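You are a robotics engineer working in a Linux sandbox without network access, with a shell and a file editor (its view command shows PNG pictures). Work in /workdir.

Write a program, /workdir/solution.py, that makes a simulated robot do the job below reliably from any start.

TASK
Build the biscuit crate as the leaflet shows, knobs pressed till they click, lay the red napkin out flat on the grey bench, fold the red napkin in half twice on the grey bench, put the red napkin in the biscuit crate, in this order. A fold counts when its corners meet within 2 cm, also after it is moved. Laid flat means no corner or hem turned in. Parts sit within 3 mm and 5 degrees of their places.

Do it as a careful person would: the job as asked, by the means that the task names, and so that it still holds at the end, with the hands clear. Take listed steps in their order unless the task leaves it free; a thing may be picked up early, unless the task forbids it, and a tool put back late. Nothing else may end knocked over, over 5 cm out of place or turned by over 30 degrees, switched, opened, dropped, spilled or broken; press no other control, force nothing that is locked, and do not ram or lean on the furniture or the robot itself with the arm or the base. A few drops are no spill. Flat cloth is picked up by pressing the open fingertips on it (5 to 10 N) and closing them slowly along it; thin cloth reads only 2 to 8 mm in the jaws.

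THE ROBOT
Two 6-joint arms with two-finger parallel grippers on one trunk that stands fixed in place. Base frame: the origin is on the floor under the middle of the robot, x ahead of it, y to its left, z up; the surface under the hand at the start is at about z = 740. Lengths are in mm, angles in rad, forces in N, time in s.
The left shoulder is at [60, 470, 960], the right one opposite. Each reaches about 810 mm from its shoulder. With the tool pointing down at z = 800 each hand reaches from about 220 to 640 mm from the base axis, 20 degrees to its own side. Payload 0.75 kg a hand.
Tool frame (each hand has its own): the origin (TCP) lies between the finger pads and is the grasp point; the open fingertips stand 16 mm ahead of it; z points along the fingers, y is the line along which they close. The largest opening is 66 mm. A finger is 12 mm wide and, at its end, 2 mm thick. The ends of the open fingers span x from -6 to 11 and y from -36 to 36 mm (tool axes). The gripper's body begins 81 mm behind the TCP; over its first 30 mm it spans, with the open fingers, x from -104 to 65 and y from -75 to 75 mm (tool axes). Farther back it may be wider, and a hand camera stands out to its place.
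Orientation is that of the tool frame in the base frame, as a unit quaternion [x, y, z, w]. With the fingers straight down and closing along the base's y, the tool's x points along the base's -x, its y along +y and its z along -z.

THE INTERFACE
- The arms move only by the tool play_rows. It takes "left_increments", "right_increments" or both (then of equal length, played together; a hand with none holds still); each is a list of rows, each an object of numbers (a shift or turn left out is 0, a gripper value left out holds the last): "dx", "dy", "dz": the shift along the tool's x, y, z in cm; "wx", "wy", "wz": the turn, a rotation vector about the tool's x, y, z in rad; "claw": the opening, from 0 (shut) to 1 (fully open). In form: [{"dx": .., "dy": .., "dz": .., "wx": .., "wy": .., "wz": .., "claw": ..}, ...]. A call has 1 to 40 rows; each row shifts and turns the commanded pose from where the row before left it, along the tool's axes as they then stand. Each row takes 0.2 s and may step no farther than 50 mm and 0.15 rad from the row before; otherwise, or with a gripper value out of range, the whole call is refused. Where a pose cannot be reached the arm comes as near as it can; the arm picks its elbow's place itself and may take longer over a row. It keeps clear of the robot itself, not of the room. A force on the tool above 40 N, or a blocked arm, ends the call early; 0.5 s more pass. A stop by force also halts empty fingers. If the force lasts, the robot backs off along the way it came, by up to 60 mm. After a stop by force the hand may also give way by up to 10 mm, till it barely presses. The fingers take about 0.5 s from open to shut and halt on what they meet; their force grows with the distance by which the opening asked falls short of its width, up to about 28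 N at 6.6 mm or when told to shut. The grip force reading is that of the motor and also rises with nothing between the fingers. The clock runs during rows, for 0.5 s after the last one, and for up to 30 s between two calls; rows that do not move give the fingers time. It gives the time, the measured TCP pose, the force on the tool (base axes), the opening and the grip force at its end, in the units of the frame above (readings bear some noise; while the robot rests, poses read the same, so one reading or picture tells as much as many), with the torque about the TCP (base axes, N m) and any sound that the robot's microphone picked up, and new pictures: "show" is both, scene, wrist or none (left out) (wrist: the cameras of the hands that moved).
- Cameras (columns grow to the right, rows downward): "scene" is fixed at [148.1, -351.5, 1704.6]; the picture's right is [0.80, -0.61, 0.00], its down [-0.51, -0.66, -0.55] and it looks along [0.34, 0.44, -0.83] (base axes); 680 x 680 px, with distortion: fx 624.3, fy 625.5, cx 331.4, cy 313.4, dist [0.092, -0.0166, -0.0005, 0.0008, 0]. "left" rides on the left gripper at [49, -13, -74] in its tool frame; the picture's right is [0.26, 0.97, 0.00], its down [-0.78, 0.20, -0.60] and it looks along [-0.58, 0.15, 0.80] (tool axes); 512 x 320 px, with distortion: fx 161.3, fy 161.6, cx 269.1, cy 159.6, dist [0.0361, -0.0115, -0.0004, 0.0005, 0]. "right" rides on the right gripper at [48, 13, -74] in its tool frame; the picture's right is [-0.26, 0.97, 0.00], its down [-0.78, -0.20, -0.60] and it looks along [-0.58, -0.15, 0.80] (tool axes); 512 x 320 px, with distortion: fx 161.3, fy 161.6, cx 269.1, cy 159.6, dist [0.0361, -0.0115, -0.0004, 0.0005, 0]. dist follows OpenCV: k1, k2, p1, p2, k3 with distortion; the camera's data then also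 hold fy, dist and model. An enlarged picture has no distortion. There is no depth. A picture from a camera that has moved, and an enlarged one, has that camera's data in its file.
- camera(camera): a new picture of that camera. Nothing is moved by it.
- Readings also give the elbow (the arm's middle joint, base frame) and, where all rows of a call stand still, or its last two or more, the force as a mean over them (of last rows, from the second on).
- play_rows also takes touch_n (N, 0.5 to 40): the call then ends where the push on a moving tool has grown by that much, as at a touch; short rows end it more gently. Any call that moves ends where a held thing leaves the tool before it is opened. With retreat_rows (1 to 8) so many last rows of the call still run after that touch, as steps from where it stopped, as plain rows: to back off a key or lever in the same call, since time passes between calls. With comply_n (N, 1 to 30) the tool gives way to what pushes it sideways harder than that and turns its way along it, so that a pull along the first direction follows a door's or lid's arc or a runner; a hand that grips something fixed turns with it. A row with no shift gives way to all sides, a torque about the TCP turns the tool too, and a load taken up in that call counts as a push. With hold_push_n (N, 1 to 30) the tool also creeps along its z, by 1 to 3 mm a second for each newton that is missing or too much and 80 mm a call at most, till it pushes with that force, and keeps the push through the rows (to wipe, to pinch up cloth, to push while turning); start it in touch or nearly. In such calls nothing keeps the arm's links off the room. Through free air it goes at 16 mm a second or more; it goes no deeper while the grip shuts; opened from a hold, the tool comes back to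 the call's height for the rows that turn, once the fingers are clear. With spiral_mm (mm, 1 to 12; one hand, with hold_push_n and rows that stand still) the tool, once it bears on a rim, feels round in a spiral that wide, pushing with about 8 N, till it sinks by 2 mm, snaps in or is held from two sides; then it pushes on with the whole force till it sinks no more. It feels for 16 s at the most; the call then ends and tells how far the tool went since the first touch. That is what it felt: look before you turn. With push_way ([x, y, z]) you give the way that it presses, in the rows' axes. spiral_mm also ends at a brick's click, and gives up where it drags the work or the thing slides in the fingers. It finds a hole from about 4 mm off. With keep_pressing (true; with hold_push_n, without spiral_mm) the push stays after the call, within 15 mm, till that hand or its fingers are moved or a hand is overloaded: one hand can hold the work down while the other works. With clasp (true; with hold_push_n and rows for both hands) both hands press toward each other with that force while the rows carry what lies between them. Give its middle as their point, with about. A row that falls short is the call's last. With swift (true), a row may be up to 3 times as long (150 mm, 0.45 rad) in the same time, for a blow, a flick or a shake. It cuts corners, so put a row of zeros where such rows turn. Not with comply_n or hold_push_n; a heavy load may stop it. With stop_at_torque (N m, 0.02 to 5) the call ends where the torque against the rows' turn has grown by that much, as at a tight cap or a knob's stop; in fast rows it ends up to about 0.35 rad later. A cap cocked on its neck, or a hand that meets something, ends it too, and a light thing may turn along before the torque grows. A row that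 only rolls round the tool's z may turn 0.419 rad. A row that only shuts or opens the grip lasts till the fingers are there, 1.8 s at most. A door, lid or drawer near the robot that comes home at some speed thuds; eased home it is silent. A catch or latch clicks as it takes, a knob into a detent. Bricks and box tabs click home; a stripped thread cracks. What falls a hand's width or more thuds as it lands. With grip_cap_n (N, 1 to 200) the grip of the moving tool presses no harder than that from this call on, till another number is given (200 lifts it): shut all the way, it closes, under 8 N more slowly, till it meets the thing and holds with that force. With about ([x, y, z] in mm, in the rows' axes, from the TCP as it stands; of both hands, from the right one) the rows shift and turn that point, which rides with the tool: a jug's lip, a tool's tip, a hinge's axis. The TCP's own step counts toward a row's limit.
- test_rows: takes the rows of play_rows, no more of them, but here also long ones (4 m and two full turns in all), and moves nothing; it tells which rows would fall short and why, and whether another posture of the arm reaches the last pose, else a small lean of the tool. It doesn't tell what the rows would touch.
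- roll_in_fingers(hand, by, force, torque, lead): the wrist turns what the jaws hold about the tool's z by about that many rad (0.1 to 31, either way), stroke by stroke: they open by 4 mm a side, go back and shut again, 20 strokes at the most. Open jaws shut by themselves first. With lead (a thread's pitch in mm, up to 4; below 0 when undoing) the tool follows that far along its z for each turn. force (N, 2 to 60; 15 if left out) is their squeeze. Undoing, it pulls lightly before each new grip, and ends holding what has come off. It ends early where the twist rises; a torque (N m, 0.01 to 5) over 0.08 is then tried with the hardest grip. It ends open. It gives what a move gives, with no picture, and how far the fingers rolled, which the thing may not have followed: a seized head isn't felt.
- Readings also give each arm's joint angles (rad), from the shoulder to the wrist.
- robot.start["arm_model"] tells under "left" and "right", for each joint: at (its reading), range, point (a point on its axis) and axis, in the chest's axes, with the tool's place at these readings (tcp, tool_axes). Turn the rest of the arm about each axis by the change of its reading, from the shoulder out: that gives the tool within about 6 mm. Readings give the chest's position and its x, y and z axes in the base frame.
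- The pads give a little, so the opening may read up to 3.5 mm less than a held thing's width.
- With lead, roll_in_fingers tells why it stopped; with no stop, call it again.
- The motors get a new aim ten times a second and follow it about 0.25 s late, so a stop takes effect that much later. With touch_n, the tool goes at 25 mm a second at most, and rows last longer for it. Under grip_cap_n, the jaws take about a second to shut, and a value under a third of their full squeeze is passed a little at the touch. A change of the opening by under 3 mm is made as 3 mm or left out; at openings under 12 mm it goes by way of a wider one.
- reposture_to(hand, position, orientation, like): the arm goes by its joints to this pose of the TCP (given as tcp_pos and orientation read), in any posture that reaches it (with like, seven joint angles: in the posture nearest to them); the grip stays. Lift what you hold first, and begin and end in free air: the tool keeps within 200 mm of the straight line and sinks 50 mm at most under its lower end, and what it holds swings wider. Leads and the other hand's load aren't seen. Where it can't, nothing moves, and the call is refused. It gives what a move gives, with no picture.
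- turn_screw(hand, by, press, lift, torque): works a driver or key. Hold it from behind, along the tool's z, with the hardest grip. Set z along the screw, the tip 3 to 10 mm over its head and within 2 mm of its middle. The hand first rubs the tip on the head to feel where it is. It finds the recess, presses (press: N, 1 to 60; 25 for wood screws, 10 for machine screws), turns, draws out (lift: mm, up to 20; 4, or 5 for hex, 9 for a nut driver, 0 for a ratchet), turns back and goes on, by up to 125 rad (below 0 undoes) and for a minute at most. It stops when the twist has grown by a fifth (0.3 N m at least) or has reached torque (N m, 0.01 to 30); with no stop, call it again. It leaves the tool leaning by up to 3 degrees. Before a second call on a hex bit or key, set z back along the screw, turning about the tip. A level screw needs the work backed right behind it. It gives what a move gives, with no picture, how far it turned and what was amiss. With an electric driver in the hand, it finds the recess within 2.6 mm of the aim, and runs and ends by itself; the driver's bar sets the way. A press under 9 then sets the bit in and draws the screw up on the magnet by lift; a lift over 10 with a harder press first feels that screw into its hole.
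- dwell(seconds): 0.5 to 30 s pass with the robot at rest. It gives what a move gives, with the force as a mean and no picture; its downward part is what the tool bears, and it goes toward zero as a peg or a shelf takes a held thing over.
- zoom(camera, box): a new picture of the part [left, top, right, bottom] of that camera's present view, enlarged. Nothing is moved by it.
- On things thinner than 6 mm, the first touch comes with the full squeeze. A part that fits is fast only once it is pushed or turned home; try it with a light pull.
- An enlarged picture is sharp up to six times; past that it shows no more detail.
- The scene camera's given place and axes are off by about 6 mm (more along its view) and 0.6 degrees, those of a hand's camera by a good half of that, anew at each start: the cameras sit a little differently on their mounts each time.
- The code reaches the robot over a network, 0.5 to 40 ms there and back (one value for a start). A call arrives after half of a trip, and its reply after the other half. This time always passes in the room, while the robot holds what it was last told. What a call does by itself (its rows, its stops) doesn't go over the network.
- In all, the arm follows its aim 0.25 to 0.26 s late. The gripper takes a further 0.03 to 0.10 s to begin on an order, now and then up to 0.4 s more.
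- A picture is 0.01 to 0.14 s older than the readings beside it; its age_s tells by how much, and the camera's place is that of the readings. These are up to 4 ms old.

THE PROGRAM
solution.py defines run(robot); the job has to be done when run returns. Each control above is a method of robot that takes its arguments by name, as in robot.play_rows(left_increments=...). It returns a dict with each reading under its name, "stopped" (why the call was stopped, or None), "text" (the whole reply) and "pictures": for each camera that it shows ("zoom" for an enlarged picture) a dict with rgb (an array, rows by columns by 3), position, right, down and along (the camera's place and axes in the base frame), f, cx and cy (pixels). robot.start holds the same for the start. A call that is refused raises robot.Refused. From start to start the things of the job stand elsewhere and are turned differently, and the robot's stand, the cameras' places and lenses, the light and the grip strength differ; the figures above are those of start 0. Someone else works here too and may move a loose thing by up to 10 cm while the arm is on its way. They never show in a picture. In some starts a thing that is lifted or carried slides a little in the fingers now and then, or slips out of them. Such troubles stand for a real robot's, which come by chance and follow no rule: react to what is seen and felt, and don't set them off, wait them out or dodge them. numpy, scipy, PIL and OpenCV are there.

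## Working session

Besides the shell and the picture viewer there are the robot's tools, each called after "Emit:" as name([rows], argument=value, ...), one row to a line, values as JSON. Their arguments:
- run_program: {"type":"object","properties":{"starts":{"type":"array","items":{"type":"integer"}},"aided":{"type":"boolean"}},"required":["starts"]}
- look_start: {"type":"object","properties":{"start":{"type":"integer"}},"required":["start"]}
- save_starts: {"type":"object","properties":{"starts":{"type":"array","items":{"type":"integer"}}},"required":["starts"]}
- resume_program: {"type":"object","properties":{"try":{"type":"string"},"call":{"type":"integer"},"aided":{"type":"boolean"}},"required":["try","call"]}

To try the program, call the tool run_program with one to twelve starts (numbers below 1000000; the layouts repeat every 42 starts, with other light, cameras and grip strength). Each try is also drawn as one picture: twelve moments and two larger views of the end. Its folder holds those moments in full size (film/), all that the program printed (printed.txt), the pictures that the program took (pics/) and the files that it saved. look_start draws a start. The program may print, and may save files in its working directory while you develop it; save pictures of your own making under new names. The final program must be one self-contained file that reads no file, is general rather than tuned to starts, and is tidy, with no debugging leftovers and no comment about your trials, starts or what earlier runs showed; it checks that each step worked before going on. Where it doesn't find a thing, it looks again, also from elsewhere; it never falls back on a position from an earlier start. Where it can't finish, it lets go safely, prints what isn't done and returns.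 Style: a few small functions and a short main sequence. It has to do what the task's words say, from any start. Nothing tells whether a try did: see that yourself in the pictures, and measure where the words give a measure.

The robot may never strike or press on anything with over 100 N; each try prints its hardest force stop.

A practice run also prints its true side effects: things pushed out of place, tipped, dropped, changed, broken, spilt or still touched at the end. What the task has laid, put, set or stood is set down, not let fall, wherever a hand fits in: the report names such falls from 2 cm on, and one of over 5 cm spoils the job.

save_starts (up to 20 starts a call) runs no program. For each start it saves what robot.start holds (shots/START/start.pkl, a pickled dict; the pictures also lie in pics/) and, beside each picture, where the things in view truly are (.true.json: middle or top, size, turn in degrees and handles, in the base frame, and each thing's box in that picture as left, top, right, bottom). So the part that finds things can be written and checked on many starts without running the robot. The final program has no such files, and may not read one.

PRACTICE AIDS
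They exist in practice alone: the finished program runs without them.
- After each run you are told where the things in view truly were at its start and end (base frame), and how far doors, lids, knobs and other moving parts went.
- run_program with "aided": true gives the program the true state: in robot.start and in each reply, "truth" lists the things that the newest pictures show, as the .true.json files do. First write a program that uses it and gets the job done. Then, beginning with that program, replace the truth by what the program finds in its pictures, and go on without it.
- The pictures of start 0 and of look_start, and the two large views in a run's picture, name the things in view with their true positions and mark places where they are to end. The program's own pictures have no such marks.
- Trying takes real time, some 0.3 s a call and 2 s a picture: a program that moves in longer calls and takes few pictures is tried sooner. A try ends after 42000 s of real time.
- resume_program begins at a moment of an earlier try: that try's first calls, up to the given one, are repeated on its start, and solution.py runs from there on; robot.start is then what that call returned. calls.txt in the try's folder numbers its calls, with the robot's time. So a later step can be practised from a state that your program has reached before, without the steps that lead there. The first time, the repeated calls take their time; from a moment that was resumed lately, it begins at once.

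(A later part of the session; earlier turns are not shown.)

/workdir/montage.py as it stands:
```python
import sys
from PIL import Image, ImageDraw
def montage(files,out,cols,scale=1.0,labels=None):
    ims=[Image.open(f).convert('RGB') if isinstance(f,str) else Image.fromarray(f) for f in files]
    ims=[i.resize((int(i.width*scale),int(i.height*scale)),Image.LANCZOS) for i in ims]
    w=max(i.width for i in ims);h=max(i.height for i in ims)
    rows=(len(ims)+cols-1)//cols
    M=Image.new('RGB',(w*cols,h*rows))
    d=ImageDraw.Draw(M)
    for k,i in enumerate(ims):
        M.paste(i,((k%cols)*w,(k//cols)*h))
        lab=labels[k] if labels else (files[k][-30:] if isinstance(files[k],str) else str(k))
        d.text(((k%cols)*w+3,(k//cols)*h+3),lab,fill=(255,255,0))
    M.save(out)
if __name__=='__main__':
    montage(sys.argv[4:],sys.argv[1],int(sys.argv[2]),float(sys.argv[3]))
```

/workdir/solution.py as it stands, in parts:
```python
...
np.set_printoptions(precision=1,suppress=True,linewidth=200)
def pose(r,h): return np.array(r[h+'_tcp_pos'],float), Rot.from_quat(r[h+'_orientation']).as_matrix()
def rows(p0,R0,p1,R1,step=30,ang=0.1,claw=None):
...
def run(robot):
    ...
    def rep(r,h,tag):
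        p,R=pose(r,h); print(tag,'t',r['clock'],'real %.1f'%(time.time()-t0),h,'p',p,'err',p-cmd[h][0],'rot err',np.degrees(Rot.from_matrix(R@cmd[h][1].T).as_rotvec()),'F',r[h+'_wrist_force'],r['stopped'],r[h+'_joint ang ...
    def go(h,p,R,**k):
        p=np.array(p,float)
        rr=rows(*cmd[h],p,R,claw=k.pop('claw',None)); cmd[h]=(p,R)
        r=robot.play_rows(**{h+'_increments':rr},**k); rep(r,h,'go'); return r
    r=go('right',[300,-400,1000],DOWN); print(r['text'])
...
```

View /workdir/tmp/m1.png

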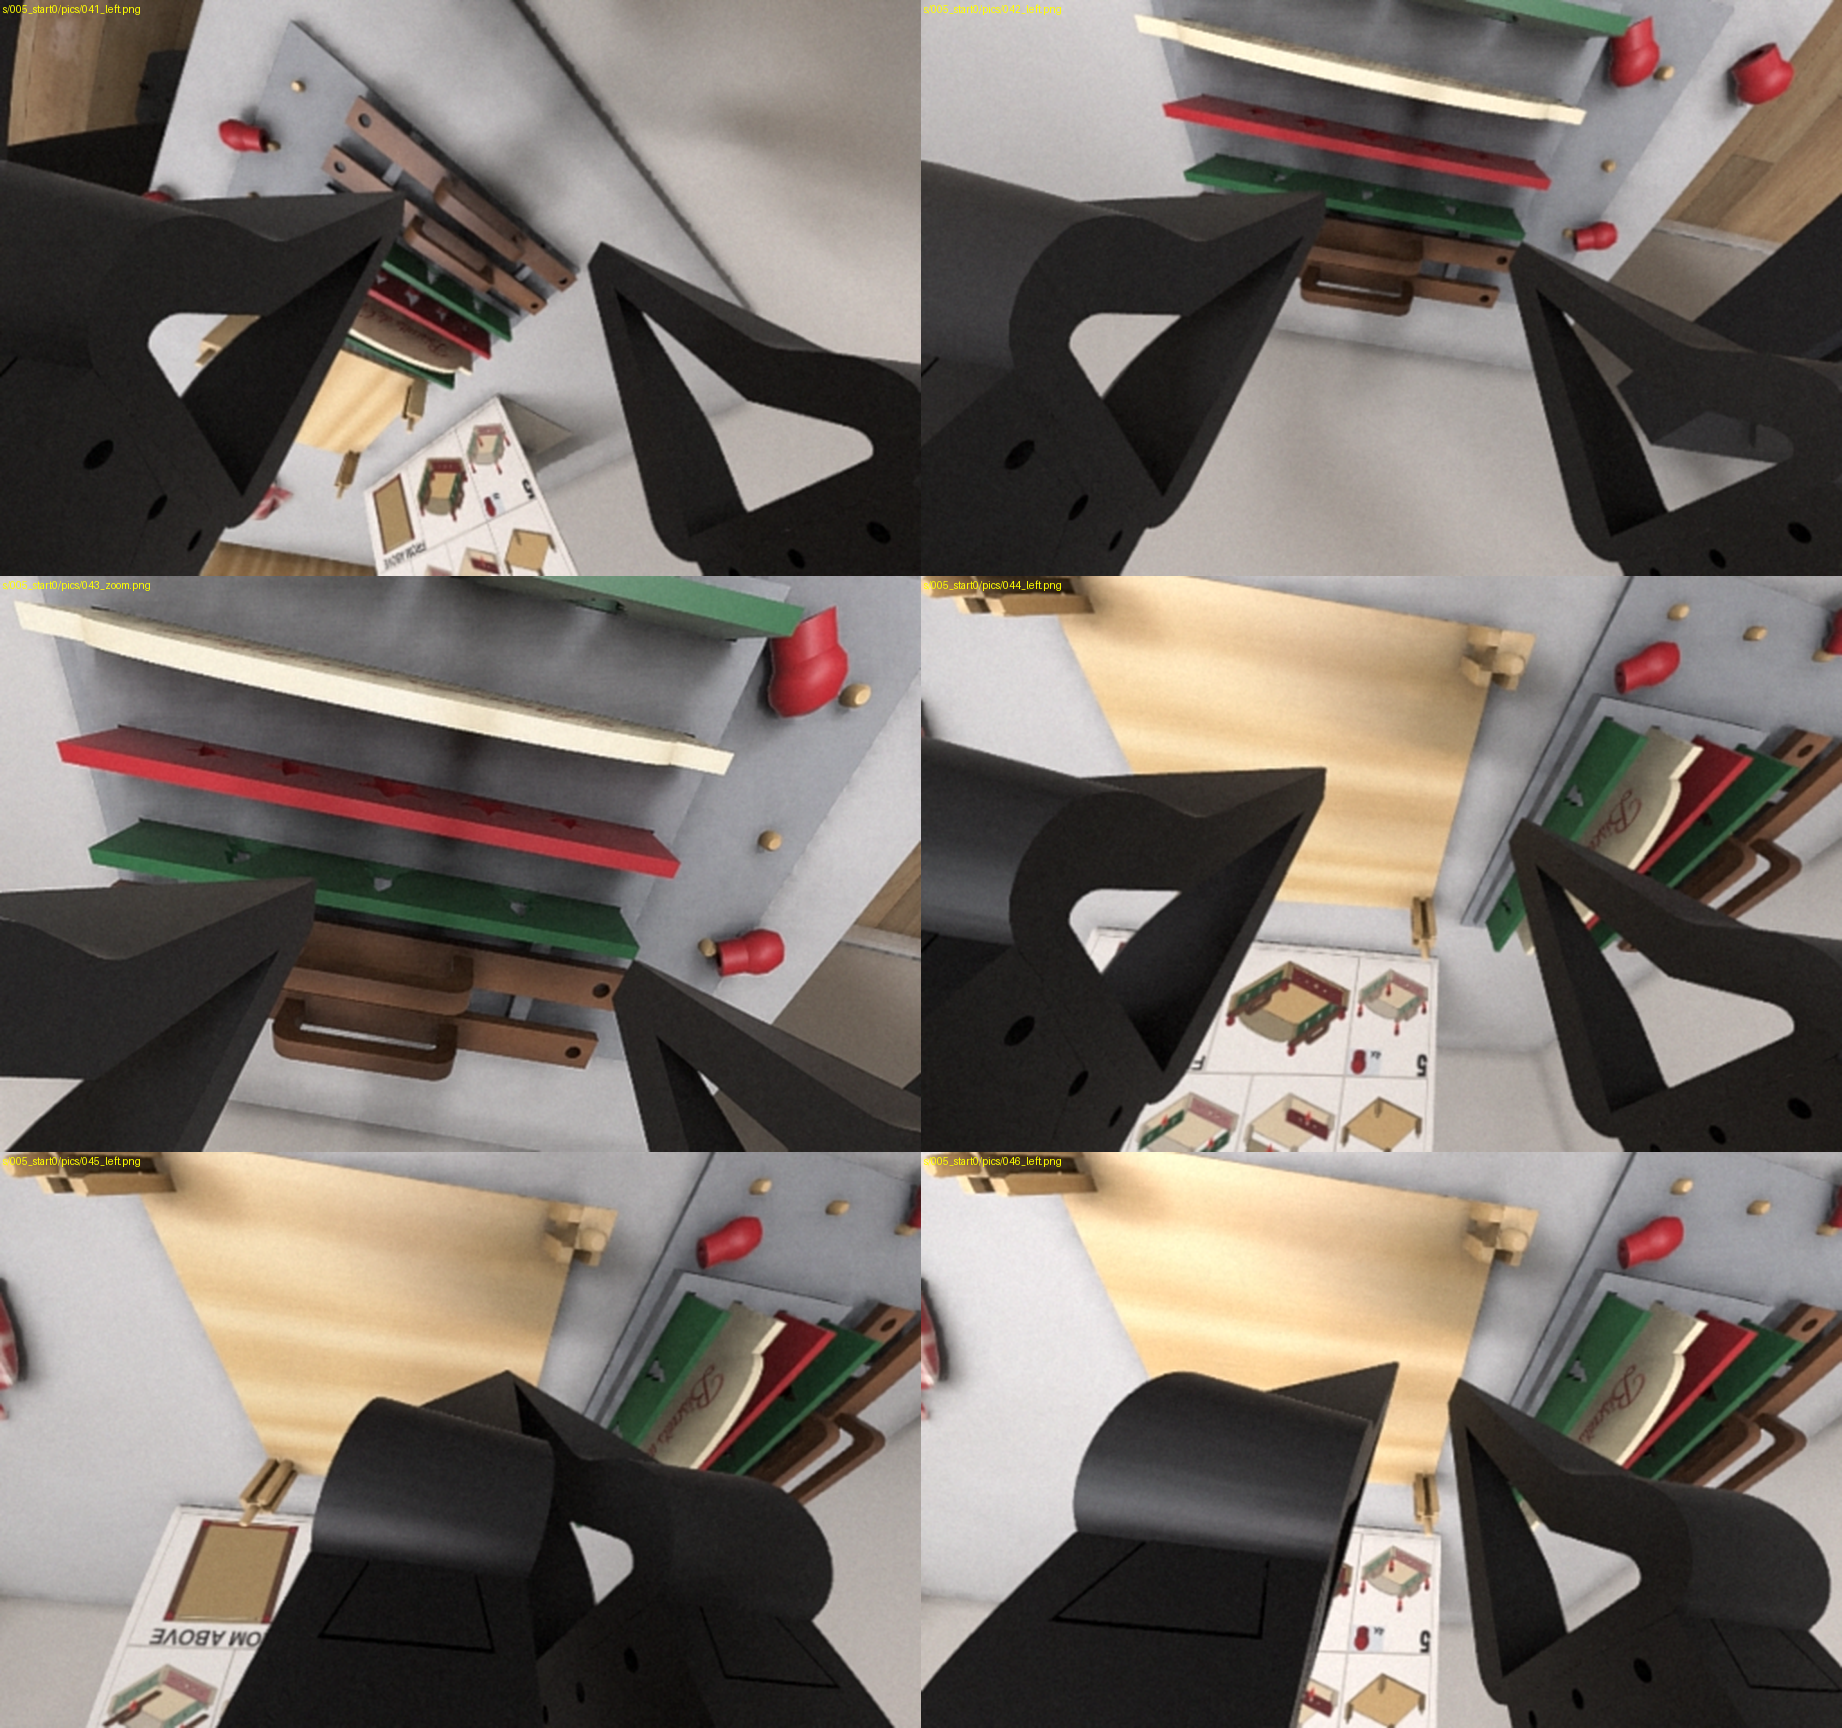

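View /workdir/runs/005_start0/film.png

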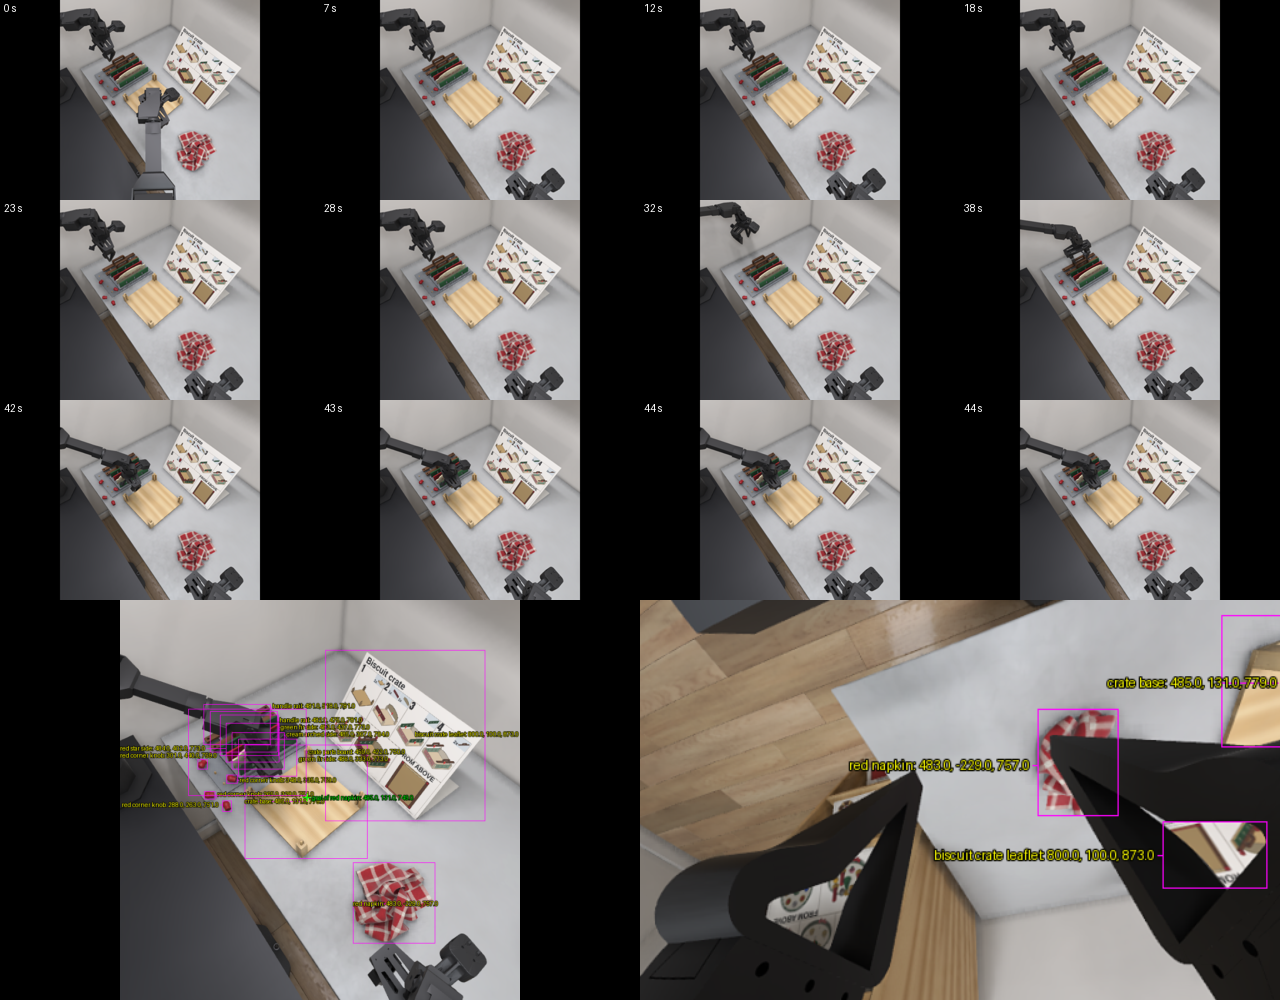

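```bash
cd /workdir; mkdir -p lib exp; cat > lib/base0.py <<'E'
import numpy as np, time, os, pickle, sys, cv2
from scipy.spatial.transform import Rotation as Rot
np.set_printoptions(precision=1,suppress=True,linewidth=200)
def pose(r,h): return np.array(r[h+'_tcp_pos'],float), Rot.from_quat(r[h+'_orientation']).as_matrix()
def rows(p0,R0,p1,R1,step=40,ang=0.13,claw=None):
    w=Rot.from_matrix(R0.T@R1).as_rotvec()
    n=max(1,int(np.ceil(max(np.linalg.norm(p1-p0)/step,np.linalg.norm(w)/ang))))
    out=[];R=R0
    for i in range(n):
        d=R.T@(p1-p0)/n/10
        row=dict(dx=d[0],dy=d[1],dz=d[2],wx=w[0]/n,wy=w[1]/n,wz=w[2]/n)
        if claw is not None: row['claw']=claw
        out.append({k:float(v) for k,v in row.items()}); R=R@Rot.from_rotvec(w/n).as_matrix()
    return out
DOWN=np.diag([-1.,1,-1])
def Rz(a): return Rot.from_euler('z',a,degrees=True).as_matrix()
def Ry(a): return Rot.from_euler('y',a,degrees=True).as_matrix()
def Rx(a): return Rot.from_euler('x',a,degrees=True).as_matrix()
class X:
    def __init__(s,robot):
        s.robot=robot; s.r=robot.start; s.cmd={h:pose(s.r,h) for h in ('left','right')}; s.t0=time.time(); s.cams=dict(s.r['pictures']); s.log=[]
    def rep(s,h,tag=''):
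        r=s.r; p,R=pose(r,h); print(tag,'t',r['clock'],h,'p',p,'err',p-s.cmd[h][0],'rerr',np.degrees(Rot.from_matrix(R@s.cmd[h][1].T).as_rotvec()),'F',r[h+'_wrist_force'],r['stopped'],'w',r[h+'_width'],r[h+'_grasp_force'])
    def go(s,h,p,R=None,step=40,ang=0.13,quiet=False,hold=0,**k):
        p=np.array(p,float); R=s.cmd[h][1] if R is None else R
        rr=rows(*s.cmd[h],p,R,step,ang,claw=k.pop('claw',None))+[{'dx':0}]*hold; s.cmd[h]=(p,R)
        for i in range(0,len(rr),40):
            s.r=s.robot.play_rows(**{h+'_increments':rr[i:i+40]},**k)
        s.cams.update(s.r['pictures'])
        if not quiet: s.rep(h)
        return s.r
    def zoomat(s,cam,P,half):
        c=s.cams[cam]; d=np.array(P)-c['position']; z=d@c['along']; x,y=d@c['right']/z,d@c['down']/z
        r2=x*x+y*y; k=1+c['dist'][0]*r2+c['dist'][1]*r2*r2
        u,v=c['cx']+c['f']*x*k,c['cy']+c['f']*y*k
        H,W=c['rgb'].shape[:2]; hw=half; hh=half*H/W
        u=np.clip(u,hw,W-hw); v=np.clip(v,hh,H-hh)
        return s.robot.zoom(camera=cam,box=[int(u-hw),int(v-hh),int(u+hw),int(v+hh)])['pictures']['zoom']
E
cat > exp/e1.py <<'E'
def run(robot):
    x=X(robot)
    x.go('right',[300,-400,1000],DOWN)
    c=np.array([485,131,0.]); R=Rz(5)
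    post=lambda a,b,z: c+R@[a*115,b*115,z]
    x.go('left',[340,400,1000],DOWN,show='scene')
    for a,b in ((1,1),(1,-1),(-1,1),(-1,-1)): x.zoomat('scene',post(a,b,790),30)
    # near-left post from above and oblique
    P=post(-1,1,800)
    x.go('left',P+[60,10,70],DOWN,show='wrist'); x.zoomat('left',P,80)
    x.go('left',P+[90,0,40],DOWN,show='wrist'); x.zoomat('left',P,80)
    x.go('left',P+[60,10,90],DOWN,show='wrist')
    x.go('left',P+[20,-70,45],Rz(-80)@DOWN,show='wrist'); x.zoomat('left',P,80)
    x.go('left',P+[20,-70,90],Rz(-80)@DOWN)
    x.go('left',[420,400,900],DOWN)
    K=np.array([348,335,759.])
    x.go('left',[370,345,830],DOWN,show='wrist'); x.zoomat('left',K,80); x.zoomat('left',[288,263,751],80);x.zoomat('left',[265,328,751],80)
    x.go('left',[370,345,900],DOWN)
    x.go('left',[420,500,850],DOWN,show='wrist'); x.zoomat('left',[366,500,770],80);x.zoomat('left',[301,440,759],80)
    x.go('left',[420,500,900],DOWN)
    x.go('left',[330,390,900],Rz(90)@DOWN)
    x.go('left',[330,390,830],Rz(90)@DOWN,show='wrist'); x.zoomat('left',K,80); x.zoomat('left',[288,263,751],80);x.zoomat('left',[265,328,751],80)
E
cat lib/base0.py exp/e1.py > solution.py
```

```text
(no output)
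```

Emit:
run_program(starts=[0])

```text
start 0: the program ran to its end; ended at 23 s after 29 calls; force stops 0; side effects: none; picture: runs/006_start0/film.png
truly, at the start (base frame, mm): crate base middle [485.0, 131.0, 779.0], turned -85.0 degrees; green fir side middle [483.0, 437.0, 773.0], turned 2.0 degrees; red star side middle [484.0, 402.0, 773.0], turned 2.0 degrees; cream arched side middle [485.0, 367.0, 784.0], turned 2.0 degrees; green fir side middle [486.0, 333.0, 773.0], turned 2.0 degrees; handle rail middle [481.0, 518.0, 781.0], turned 2.0 degrees; handle rail middle [482.0, 475.0, 781.0], turned 2.0 degrees; red corner knob middle [265.0, 328.0, 751.0], turned 56.0 degrees; red corner knob middle [301.0, 440.0, 759.0], turned 31.0 degrees; red corner knob middle [288.0, 263.0, 751.0], turned -155.0 degrees; red corner knob middle [348.0, 335.0, 759.0], turned -107.0 degrees; red napkin middle [483.0, -229.0, 757.0], its own corners [[441.0, -255.0, 740.0], [388.0, -229.0, 757.0], [434.0, -199.0, 771.0], [572.0, -304.0, 741.0]], 25% lying open; grey bench top [645.0, 30.0, 740.0], turned 90.0 degrees; biscuit crate top [485.0, 131.0, 749.0], turned -85.0 degrees; crate parts board middle [459.0, 422.0, 750.0], turned -88.0 degrees
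truly, at the end (base frame, mm): crate base middle [485.0, 131.0, 779.0], turned -85.0 degrees; green fir side middle [483.0, 437.0, 773.0], turned 2.0 degrees; red star side middle [484.0, 402.0, 773.0], turned 2.0 degrees; cream arched side middle [485.0, 367.0, 784.0], turned 2.0 degrees; green fir side middle [486.0, 333.0, 773.0], turned 2.0 degrees; handle rail middle [481.0, 518.0, 781.0], turned 2.0 degrees; handle rail middle [482.0, 475.0, 781.0], turned 2.0 degrees; red corner knob middle [265.0, 328.0, 751.0], turned 56.0 degrees; red corner knob middle [301.0, 440.0, 759.0], turned 31.0 degrees; red corner knob middle [288.0, 263.0, 751.0], turned -155.0 degrees; red corner knob middle [348.0, 335.0, 759.0], turned -107.0 degrees; red napkin middle [483.0, -229.0, 757.0], its own corners [[441.0, -255.0, 740.0], [388.0, -229.0, 757.0], [434.0, -199.0, 771.0], [572.0, -304.0, 741.0]], 25% lying open; grey bench top [645.0, 30.0, 740.0], turned 90.0 degrees; biscuit crate top [485.0, 131.0, 749.0], turned -85.0 degrees; crate parts board middle [459.0, 422.0, 750.0], turned -88.0 degrees
 t 2.3 right p [ 302.3 -397.8  997.8] err [ 2.3  2.2 -2.2] rerr [0.5 0.3 0.3] F [8.6, 2.8, 2.9] None w 66.0 0.2
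 t 3.7 left p [341.3 398.1 999.5] err [ 1.3 -1.9 -0.5] rerr [0.2 0.9 0. ] F [9.5, -2.6, 3.6] None w 66.0 0.0
 t 5.5 left p [416.2 247.4 871.9] err [-4.2  1.9  1.9] rerr [0.3 0.5 0.1] F [-8.2, 5.9, 0.7] None w 66.0 0.1
 t 6.5 left p [446.4 234.8 841.7] err [-4.  -0.7  1.7] rerr [0.3 0.6 0.1] F [-9.7, 4.2, 1.1] None w 66.0 0.1
 t 7.4 left p [424.3 244.4 880.1] err [ 3.9 -1.1 -9.9] rerr [0.6 0.9 0.1] F [10.0, -5.4, -2.8] None w 66.0 0.1
 t 10.1 left p [379.9 169.3 846.1] err [-0.5  3.8  1.1] rerr [0.2 0.3 0.8] F [-7.3, 8.2, 1.0] None w 66.0 0.2
 t 11.1 left p [377.6 170.1 874.9] err [ -2.8   4.6 -15.1] rerr [1.4 1.3 0.6] F [-0.6, 2.4, -6.2] None w 66.0 0.1
 t 13.8 left p [420.3 397.1 892.8] err [ 0.3 -2.9 -7.2] rerr [-0.2  1.1 -0.7] F [11.7, -2.9, 0.2] None w 66.0 0.1
 t 14.9 left p [374.3 343.4 835. ] err [ 4.3 -1.6  5. ] rerr [-0.7 -0.5 -0.1] F [2.3, -0.4, 5.4] None w 66.0 0.0
 t 15.9 left p [368.2 345.4 890. ] err [ -1.8   0.4 -10. ] rerr [ 0.   1.3 -0.2] F [-1.4, 0.7, -5.9] None w 66.0 0.1
 t 17.4 left p [416.5 495.9 851.3] err [-3.5 -4.1  1.3] rerr [-0.7  0.5 -0.3] F [-9.7, -0.7, 1.7] None w 66.0 0.1
 t 18.4 left p [416.1 497.9 888.6] err [ -3.9  -2.1 -11.4] rerr [-0.9  1.5 -0.2] F [-1.7, -0.4, -6.5] None w 66.0 0.0
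 t 21.5 left p [331.  390.5 897.7] err [ 1.   0.5 -2.3] rerr [-0.2  0.8 -0.3] F [9.2, -2.1, -0.1] None w 66.0 0.1
 t 22.4 left p [335.3 388.2 835.2] err [ 5.3 -1.8  5.2] rerr [-0.6 -0.6 -0.3] F [2.2, -1.0, 4.1] None w 66.0 0.1
```

```bash
cd /workdir; d=$(ls -d runs/* | tail -1); ls $d/pics/*zoom.png | wc -l; python3 montage.py tmp/m1.png 4 0.7 $(ls $d/pics/*zoom.png | head -4);  python3 montage.py tmp/m2.png 3 1.25 $(ls $d/pics/*zoom.png | tail -n +5)
```

```text
15
```

View /workdir/tmp/m1.png

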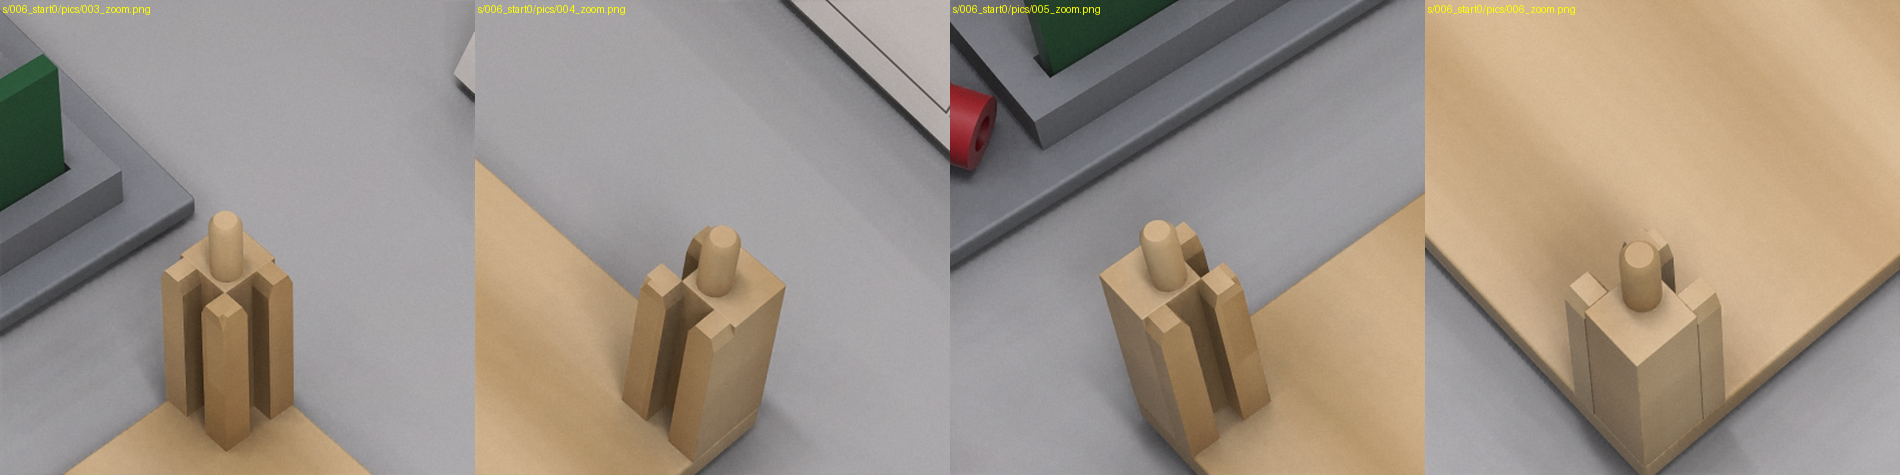

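View /workdir/tmp/m2.png

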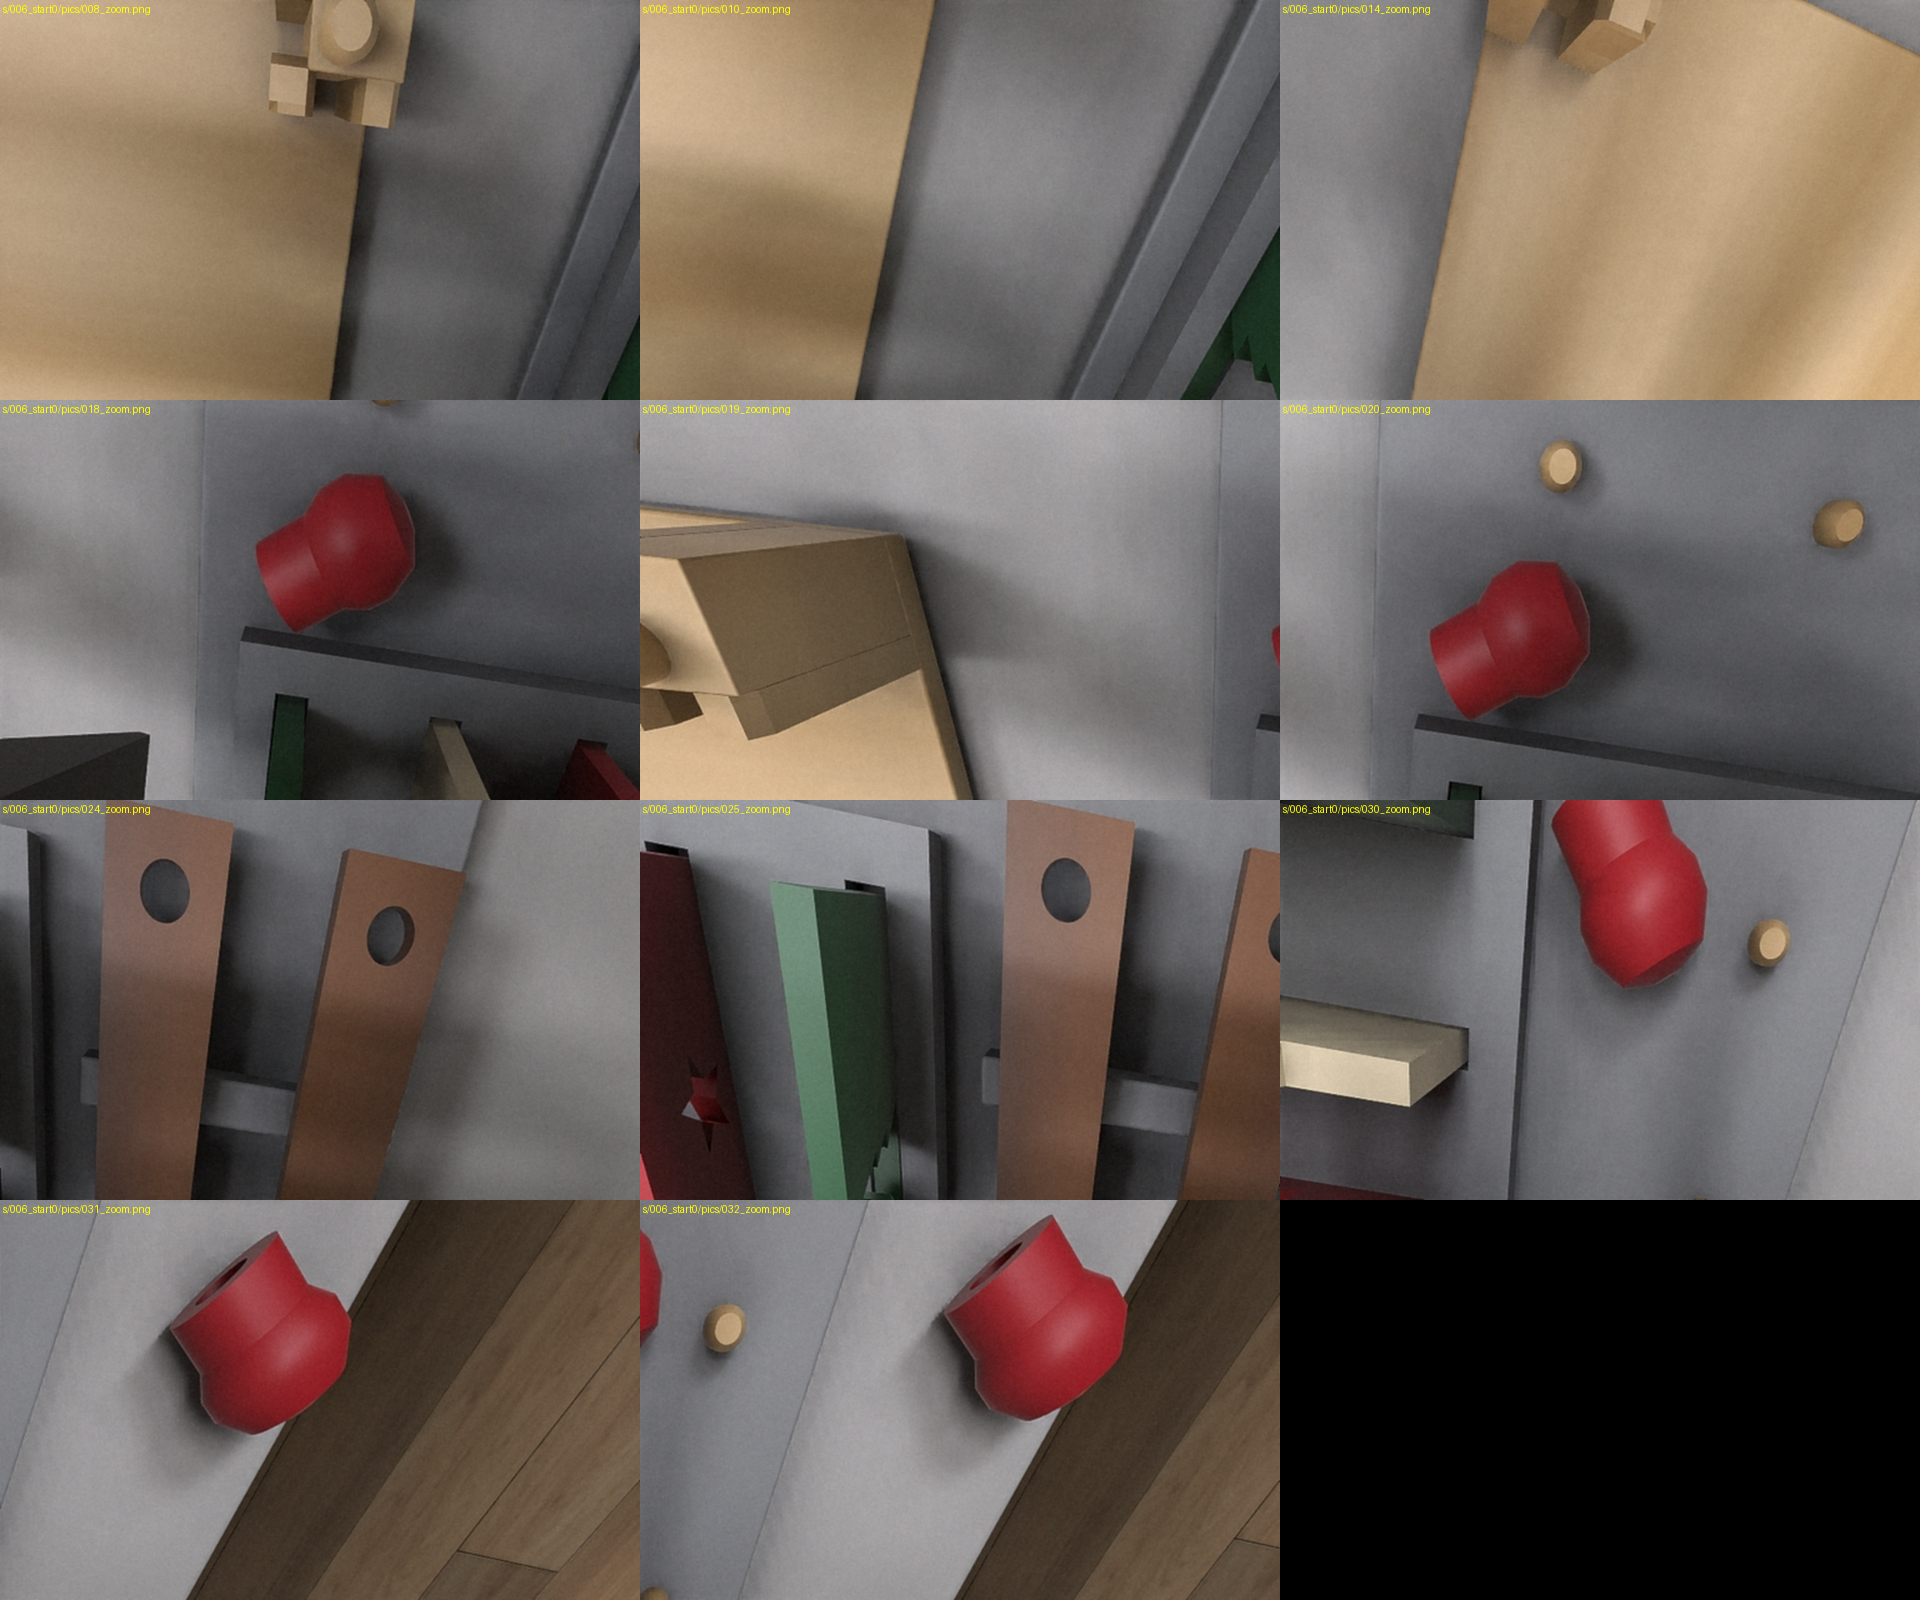

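```bash
cd /workdir; cat > exp/e2.py <<'E'
def nap(x):
    for t in x.r.get('truth',[]) if not isinstance(x.r.get('truth'),dict) else x.r['truth']['things']:
        if 'napkin' in t['name']: print('   real %.0f'%(time.time()-x.t0),t['own_corners'],t['lies_open'],t['top_z'])
def run(robot):
    x=X(robot)
    print(type(robot.start['truth']))
    x.go('left',[340,400,1050],DOWN)
    R=Rz(0)@DOWN
    x.go('right',[515,-252,850],R,claw=0.5,show='both');nap(x)
    x.go('right',[515,-252,775],R,step=15,hold=2,show='both')
    x.go('right',[515,-252,740],R,step=5,touch_n=6,show='both')
    for k in range(1):
        x.r=robot.play_rows(right_increments=[{'claw':c} for c in np.linspace(0.5,0,10)]+[{'claw':0}]*2,hold_push_n=7,show='both'); x.rep('right'); print(x.r['text'])
    x.cmd['right']=pose(x.r,'right')
    x.go('right',[515,-252,850],R,step=20,show='both');nap(x)
    x.go('right',[450,-252,1000],R,step=20,show='both');nap(x)
    x.go('right',[400,-252,1130],R,step=20,show='both');nap(x)
    x.go('right',[400,-252,1200],R,step=20,show='both');nap(x)
    x.go('right',[400,-200,1050],R,step=20,show='both');nap(x)
    x.go('right',[450,-500,790],R,step=20,show='both');nap(x)
    x.go('right',[450,-500,770],R,claw=1,hold=3)
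    x.go('right',[300,-450,1000],R,show='both');nap(x)
E
cat lib/base0.py exp/e2.py > solution.py
```

```text
(no output)
```

Emit:
run_program(starts=[7], aided=true)

```text
start 7: the program ran to its end; ended at 29 s after 13 calls; force stops 0; side effects: none; picture: runs/007_start7/film.png
truly, at the start (base frame, mm): crate base middle [476.0, 62.0, 779.0], turned -84.0 degrees; green fir side middle [499.0, 402.0, 773.0], turned -1.0 degrees; red star side middle [498.0, 367.0, 773.0], turned -1.0 degrees; cream arched side middle [497.0, 332.0, 784.0], turned -1.0 degrees; green fir side middle [496.0, 297.0, 773.0], turned -1.0 degrees; handle rail middle [501.0, 483.0, 781.0], turned -1.0 degrees; handle rail middle [500.0, 440.0, 781.0], turned -1.0 degrees; red corner knob middle [361.0, 208.0, 751.0], turned -113.0 degrees; red corner knob middle [282.0, 258.0, 751.0], turned -77.0 degrees; red corner knob middle [343.0, 455.0, 759.0], turned 124.0 degrees; red corner knob middle [320.0, 407.0, 759.0], turned 24.0 degrees; red napkin middle [425.0, -206.0, 754.0], its own corners [[397.0, -250.0, 741.0], [331.0, -202.0, 741.0], [399.0, -81.0, 747.0], [529.0, -258.0, 743.0]], 35% lying open; grey bench top [645.0, 30.0, 740.0], turned 90.0 degrees; biscuit crate top [476.0, 62.0, 749.0], turned -84.0 degrees
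truly, at the end (base frame, mm): crate base middle [476.0, 62.0, 779.0], turned -84.0 degrees; green fir side middle [499.0, 402.0, 773.0], turned -1.0 degrees; red star side middle [498.0, 367.0, 773.0], turned -1.0 degrees; cream arched side middle [497.0, 332.0, 784.0], turned -1.0 degrees; green fir side middle [496.0, 297.0, 773.0], turned -1.0 degrees; handle rail middle [501.0, 483.0, 781.0], turned -1.0 degrees; handle rail middle [500.0, 440.0, 781.0], turned -1.0 degrees; red corner knob middle [361.0, 208.0, 751.0], turned -113.0 degrees; red corner knob middle [282.0, 258.0, 751.0], turned -77.0 degrees; red corner knob middle [343.0, 455.0, 759.0], turned 124.0 degrees; red corner knob middle [320.0, 407.0, 759.0], turned 24.0 degrees; red napkin middle [426.0, -208.0, 754.0], its own corners [[397.0, -250.0, 741.0], [331.0, -202.0, 741.0], [400.0, -81.0, 743.0], [525.0, -270.0, 743.0]], 35% lying open; grey bench top [645.0, 30.0, 740.0], turned 90.0 degrees; biscuit crate top [476.0, 62.0, 749.0], turned -84.0 degrees; crate parts board middle [473.0, 388.0, 750.0], turned -91.0 degrees
orce: [2.22, -0.04, 1.88]
left_torque: [0.02, 0.2, -0.01]
left_width: 65.9
left_grasp_force: 0.1
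left_joint angles: [0.236, -0.223, 0.0, 1.861, 0.009, 1.513, 0.232]
left_elbow: [52.0, 472.0, 1265.8]
right_tcp_pos: [521.0, -242.9, 758.6]
right_orientation: [0.0, 1.0, 0.014, 0.012]
right_wrist_force: [-4.4, -2.0, 9.7]
right_mean force: [-6.94, -2.95, 8.6]
right_torque: [-0.09, 0.13, 0.05]
right_width: 0.0
right_grasp_force: 21.4
right_joint angles: [0.452, 0.806, 0.0, 1.354, 0.019, 0.949, 0.44]
right_elbow: [291.9, -358.0, 1125.0]
right joints allow a turn about the tool's z of: [2.618, -3.491]
chest position: [-0.2, 0.1, 960.0]
chest axes: [[1.0, 0.0, 0.0002], [0.0, 1.0, -0.0001], [-0.0002, 0.0001, 1.0]]
 t 13.5 right p [ 506.7 -256.5  822.6] err [ -8.3  -4.5 -27.4] rerr [-1.   2.5  0. ] F [-0.1, -0.1, -5.0] None w 0.0 21.9
   real 20 [[397.0, -250.0, 741.0], [331.0, -202.0, 741.0], [400.0, -81.0, 743.0], [525.0, -270.0, 743.0]] 0.35 789.0
 t 15.9 right p [ 450.2 -253.8  975.1] err [  0.2  -1.8 -24.9] rerr [-1.1  2.1 -0.1] F [-0.3, -1.1, -5.1] None w 0.0 21.6
   real 22 [[397.0, -250.0, 741.0], [331.0, -202.0, 741.0], [400.0, -81.0, 743.0], [525.0, -270.0, 743.0]] 0.35 789.0
 t 17.8 right p [ 405.1 -250.9 1108.2] err [  5.1   1.1 -21.8] rerr [-1.3  2.1 -0.1] F [-1.7, -2.0, -7.7] None w 0.0 21.6
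   real 23 [[397.0, -250.0, 741.0], [331.0, -202.0, 741.0], [400.0, -81.0, 743.0], [525.0, -270.0, 743.0]] 0.35 789.0
 t 19.1 right p [ 401.7 -251.9 1191.5] err [ 1.7  0.1 -8.5] rerr [-0.3  0.5 -0.2] F [-13.1, -9.3, -14.7] None w 0.0 22.3
   real 25 [[397.0, -250.0, 741.0], [331.0, -202.0, 741.0], [400.0, -81.0, 743.0], [525.0, -270.0, 743.0]] 0.35 789.0
 t 21.2 right p [ 401.6 -200.4 1039.8] err [  1.6  -0.4 -10.2] rerr [-0.6  0.6 -0.2] F [5.4, 4.0, 5.7] None w 0.0 21.9
   real 26 [[397.0, -250.0, 741.0], [331.0, -202.0, 741.0], [400.0, -81.0, 743.0], [525.0, -270.0, 743.0]] 0.35 789.0
 t 26.0 right p [ 445.2 -499.5  782.3] err [-4.8  0.5 -7.7] rerr [ 0.1  1.  -0.1] F [-8.2, 1.2, 2.9] None w 0.0 21.8
   real 30 [[397.0, -250.0, 741.0], [331.0, -202.0, 741.0], [400.0, -81.0, 743.0], [525.0, -270.0, 743.0]] 0.35 789.0
 t 27.3 right p [ 449.  -500.3  765.1] err [-1.  -0.3 -4.9] rerr [ 0.1  0.1 -0.2] F [1.5, 0.4, 3.4] None w 65.9 0.1
 t 29.2 right p [ 296.7 -453.8  987.6] err [ -3.3  -3.8 -12.4] rerr [-0.3  1.4 -0.2] F [-0.5, -0.1, -6.3] None w 65.9 0.1
   real 32 [[397.0, -250.0, 741.0], [331.0, -202.0, 741.0], [400.0, -81.0, 743.0], [525.0, -270.0, 743.0]] 0.35 789.0
```

```bash
cd /workdir; d=$(ls -d runs/* | tail -1); cat $d/printed.txt | grep -v '^left_\|^chest'; python3 montage.py tmp/m1.png 4 0.7 $(ls $d/pics/*scene.png | tail -n 8);  python3 montage.py tmp/m2.png 3 1.0 $(ls $d/pics/*right.png | tail -n +2 | head -6)
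```

```text
<class 'list'>
 t 1.7 left p [ 341.9  399.3 1047.2] err [ 1.9 -0.7 -2.8] rerr [-0.3  0.6 -0.3] F [8.2, -3.0, 4.6] None w 65.9 0.0
 t 4.2 right p [ 507.9 -249.4  852.7] err [-7.1  2.6  2.7] rerr [ 0.3  0.8 -0.1] F [-11.7, -6.2, 1.1] None w 32.9 0.1
   real 3 [[397.0, -250.0, 741.0], [331.0, -202.0, 741.0], [399.0, -81.0, 747.0], [529.0, -258.0, 743.0]] 0.35 790.0
 t 6.2 right p [ 516.2 -246.2  780.7] err [1.2 5.8 5.7] rerr [ 0.9 -0.2 -0.1] F [3.0, 1.9, 2.6] None w 32.9 0.0
 t 8.1 right p [ 516.6 -246.6  758.9] err [ 1.6  5.4 18.9] rerr [ 1.  -0.3 -0.1] F [-1.6, 0.4, 0.7] stopped in row 7 (right hand): the force on the tool changed by as much as was asked; the commanded pose now lies on the row's line, as far along as the tool got w 32.9 0.0
 t 12.0 right p [ 521.  -242.9  758.6] err [ 6.   9.1 18.6] rerr [ 1.6 -1.4  0. ] F [-4.4, -2.0, 9.7] None w 0.0 21.4
clock: 12.0
right_tcp_pos: [521.0, -242.9, 758.6]
right_orientation: [0.0, 1.0, 0.014, 0.012]
right_wrist_force: [-4.4, -2.0, 9.7]
right_mean force: [-6.94, -2.95, 8.6]
right_torque: [-0.09, 0.13, 0.05]
right_width: 0.0
right_grasp_force: 21.4
right_joint angles: [0.452, 0.806, 0.0, 1.354, 0.019, 0.949, 0.44]
right_elbow: [291.9, -358.0, 1125.0]
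right joints allow a turn about the tool's z of: [2.618, -3.491]
 t 13.5 right p [ 506.7 -256.5  822.6] err [ -8.3  -4.5 -27.4] rerr [-1.   2.5  0. ] F [-0.1, -0.1, -5.0] None w 0.0 21.9
   real 20 [[397.0, -250.0, 741.0], [331.0, -202.0, 741.0], [400.0, -81.0, 743.0], [525.0, -270.0, 743.0]] 0.35 789.0
 t 15.9 right p [ 450.2 -253.8  975.1] err [  0.2  -1.8 -24.9] rerr [-1.1  2.1 -0.1] F [-0.3, -1.1, -5.1] None w 0.0 21.6
   real 22 [[397.0, -250.0, 741.0], [331.0, -202.0, 741.0], [400.0, -81.0, 743.0], [525.0, -270.0, 743.0]] 0.35 789.0
 t 17.8 right p [ 405.1 -250.9 1108.2] err [  5.1   1.1 -21.8] rerr [-1.3  2.1 -0.1] F [-1.7, -2.0, -7.7] None w 0.0 21.6
   real 23 [[397.0, -250.0, 741.0], [331.0, -202.0, 741.0], [400.0, -81.0, 743.0], [525.0, -270.0, 743.0]] 0.35 789.0
 t 19.1 right p [ 401.7 -251.9 1191.5] err [ 1.7  0.1 -8.5] rerr [-0.3  0.5 -0.2] F [-13.1, -9.3, -14.7] None w 0.0 22.3
   real 25 [[397.0, -250.0, 741.0], [331.0, -202.0, 741.0], [400.0, -81.0, 743.0], [525.0, -270.0, 743.0]] 0.35 789.0
 t 21.2 right p [ 401.6 -200.4 1039.8] err [  1.6  -0.4 -10.2] rerr [-0.6  0.6 -0.2] F [5.4, 4.0, 5.7] None w 0.0 21.9
   real 26 [[397.0, -250.0, 741.0], [331.0, -202.0, 741.0], [400.0, -81.0, 743.0], [525.0, -270.0, 743.0]] 0.35 789.0
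 t 26.0 right p [ 445.2 -499.5  782.3] err [-4.8  0.5 -7.7] rerr [ 0.1  1.  -0.1] F [-8.2, 1.2, 2.9] None w 0.0 21.8
   real 30 [[397.0, -250.0, 741.0], [331.0, -202.0, 741.0], [400.0, -81.0, 743.0], [525.0, -270.0, 743.0]] 0.35 789.0
 t 27.3 right p [ 449.  -500.3  765.1] err [-1.  -0.3 -4.9] rerr [ 0.1  0.1 -0.2] F [1.5, 0.4, 3.4] None w 65.9 0.1
 t 29.2 right p [ 296.7 -453.8  987.6] err [ -3.3  -3.8 -12.4] rerr [-0.3  1.4 -0.2] F [-0.5, -0.1, -6.3] None w 65.9 0.1
   real 32 [[397.0, -250.0, 741.0], [331.0, -202.0, 741.0], [400.0, -81.0, 743.0], [525.0, -270.0, 743.0]] 0.35 789.0
```

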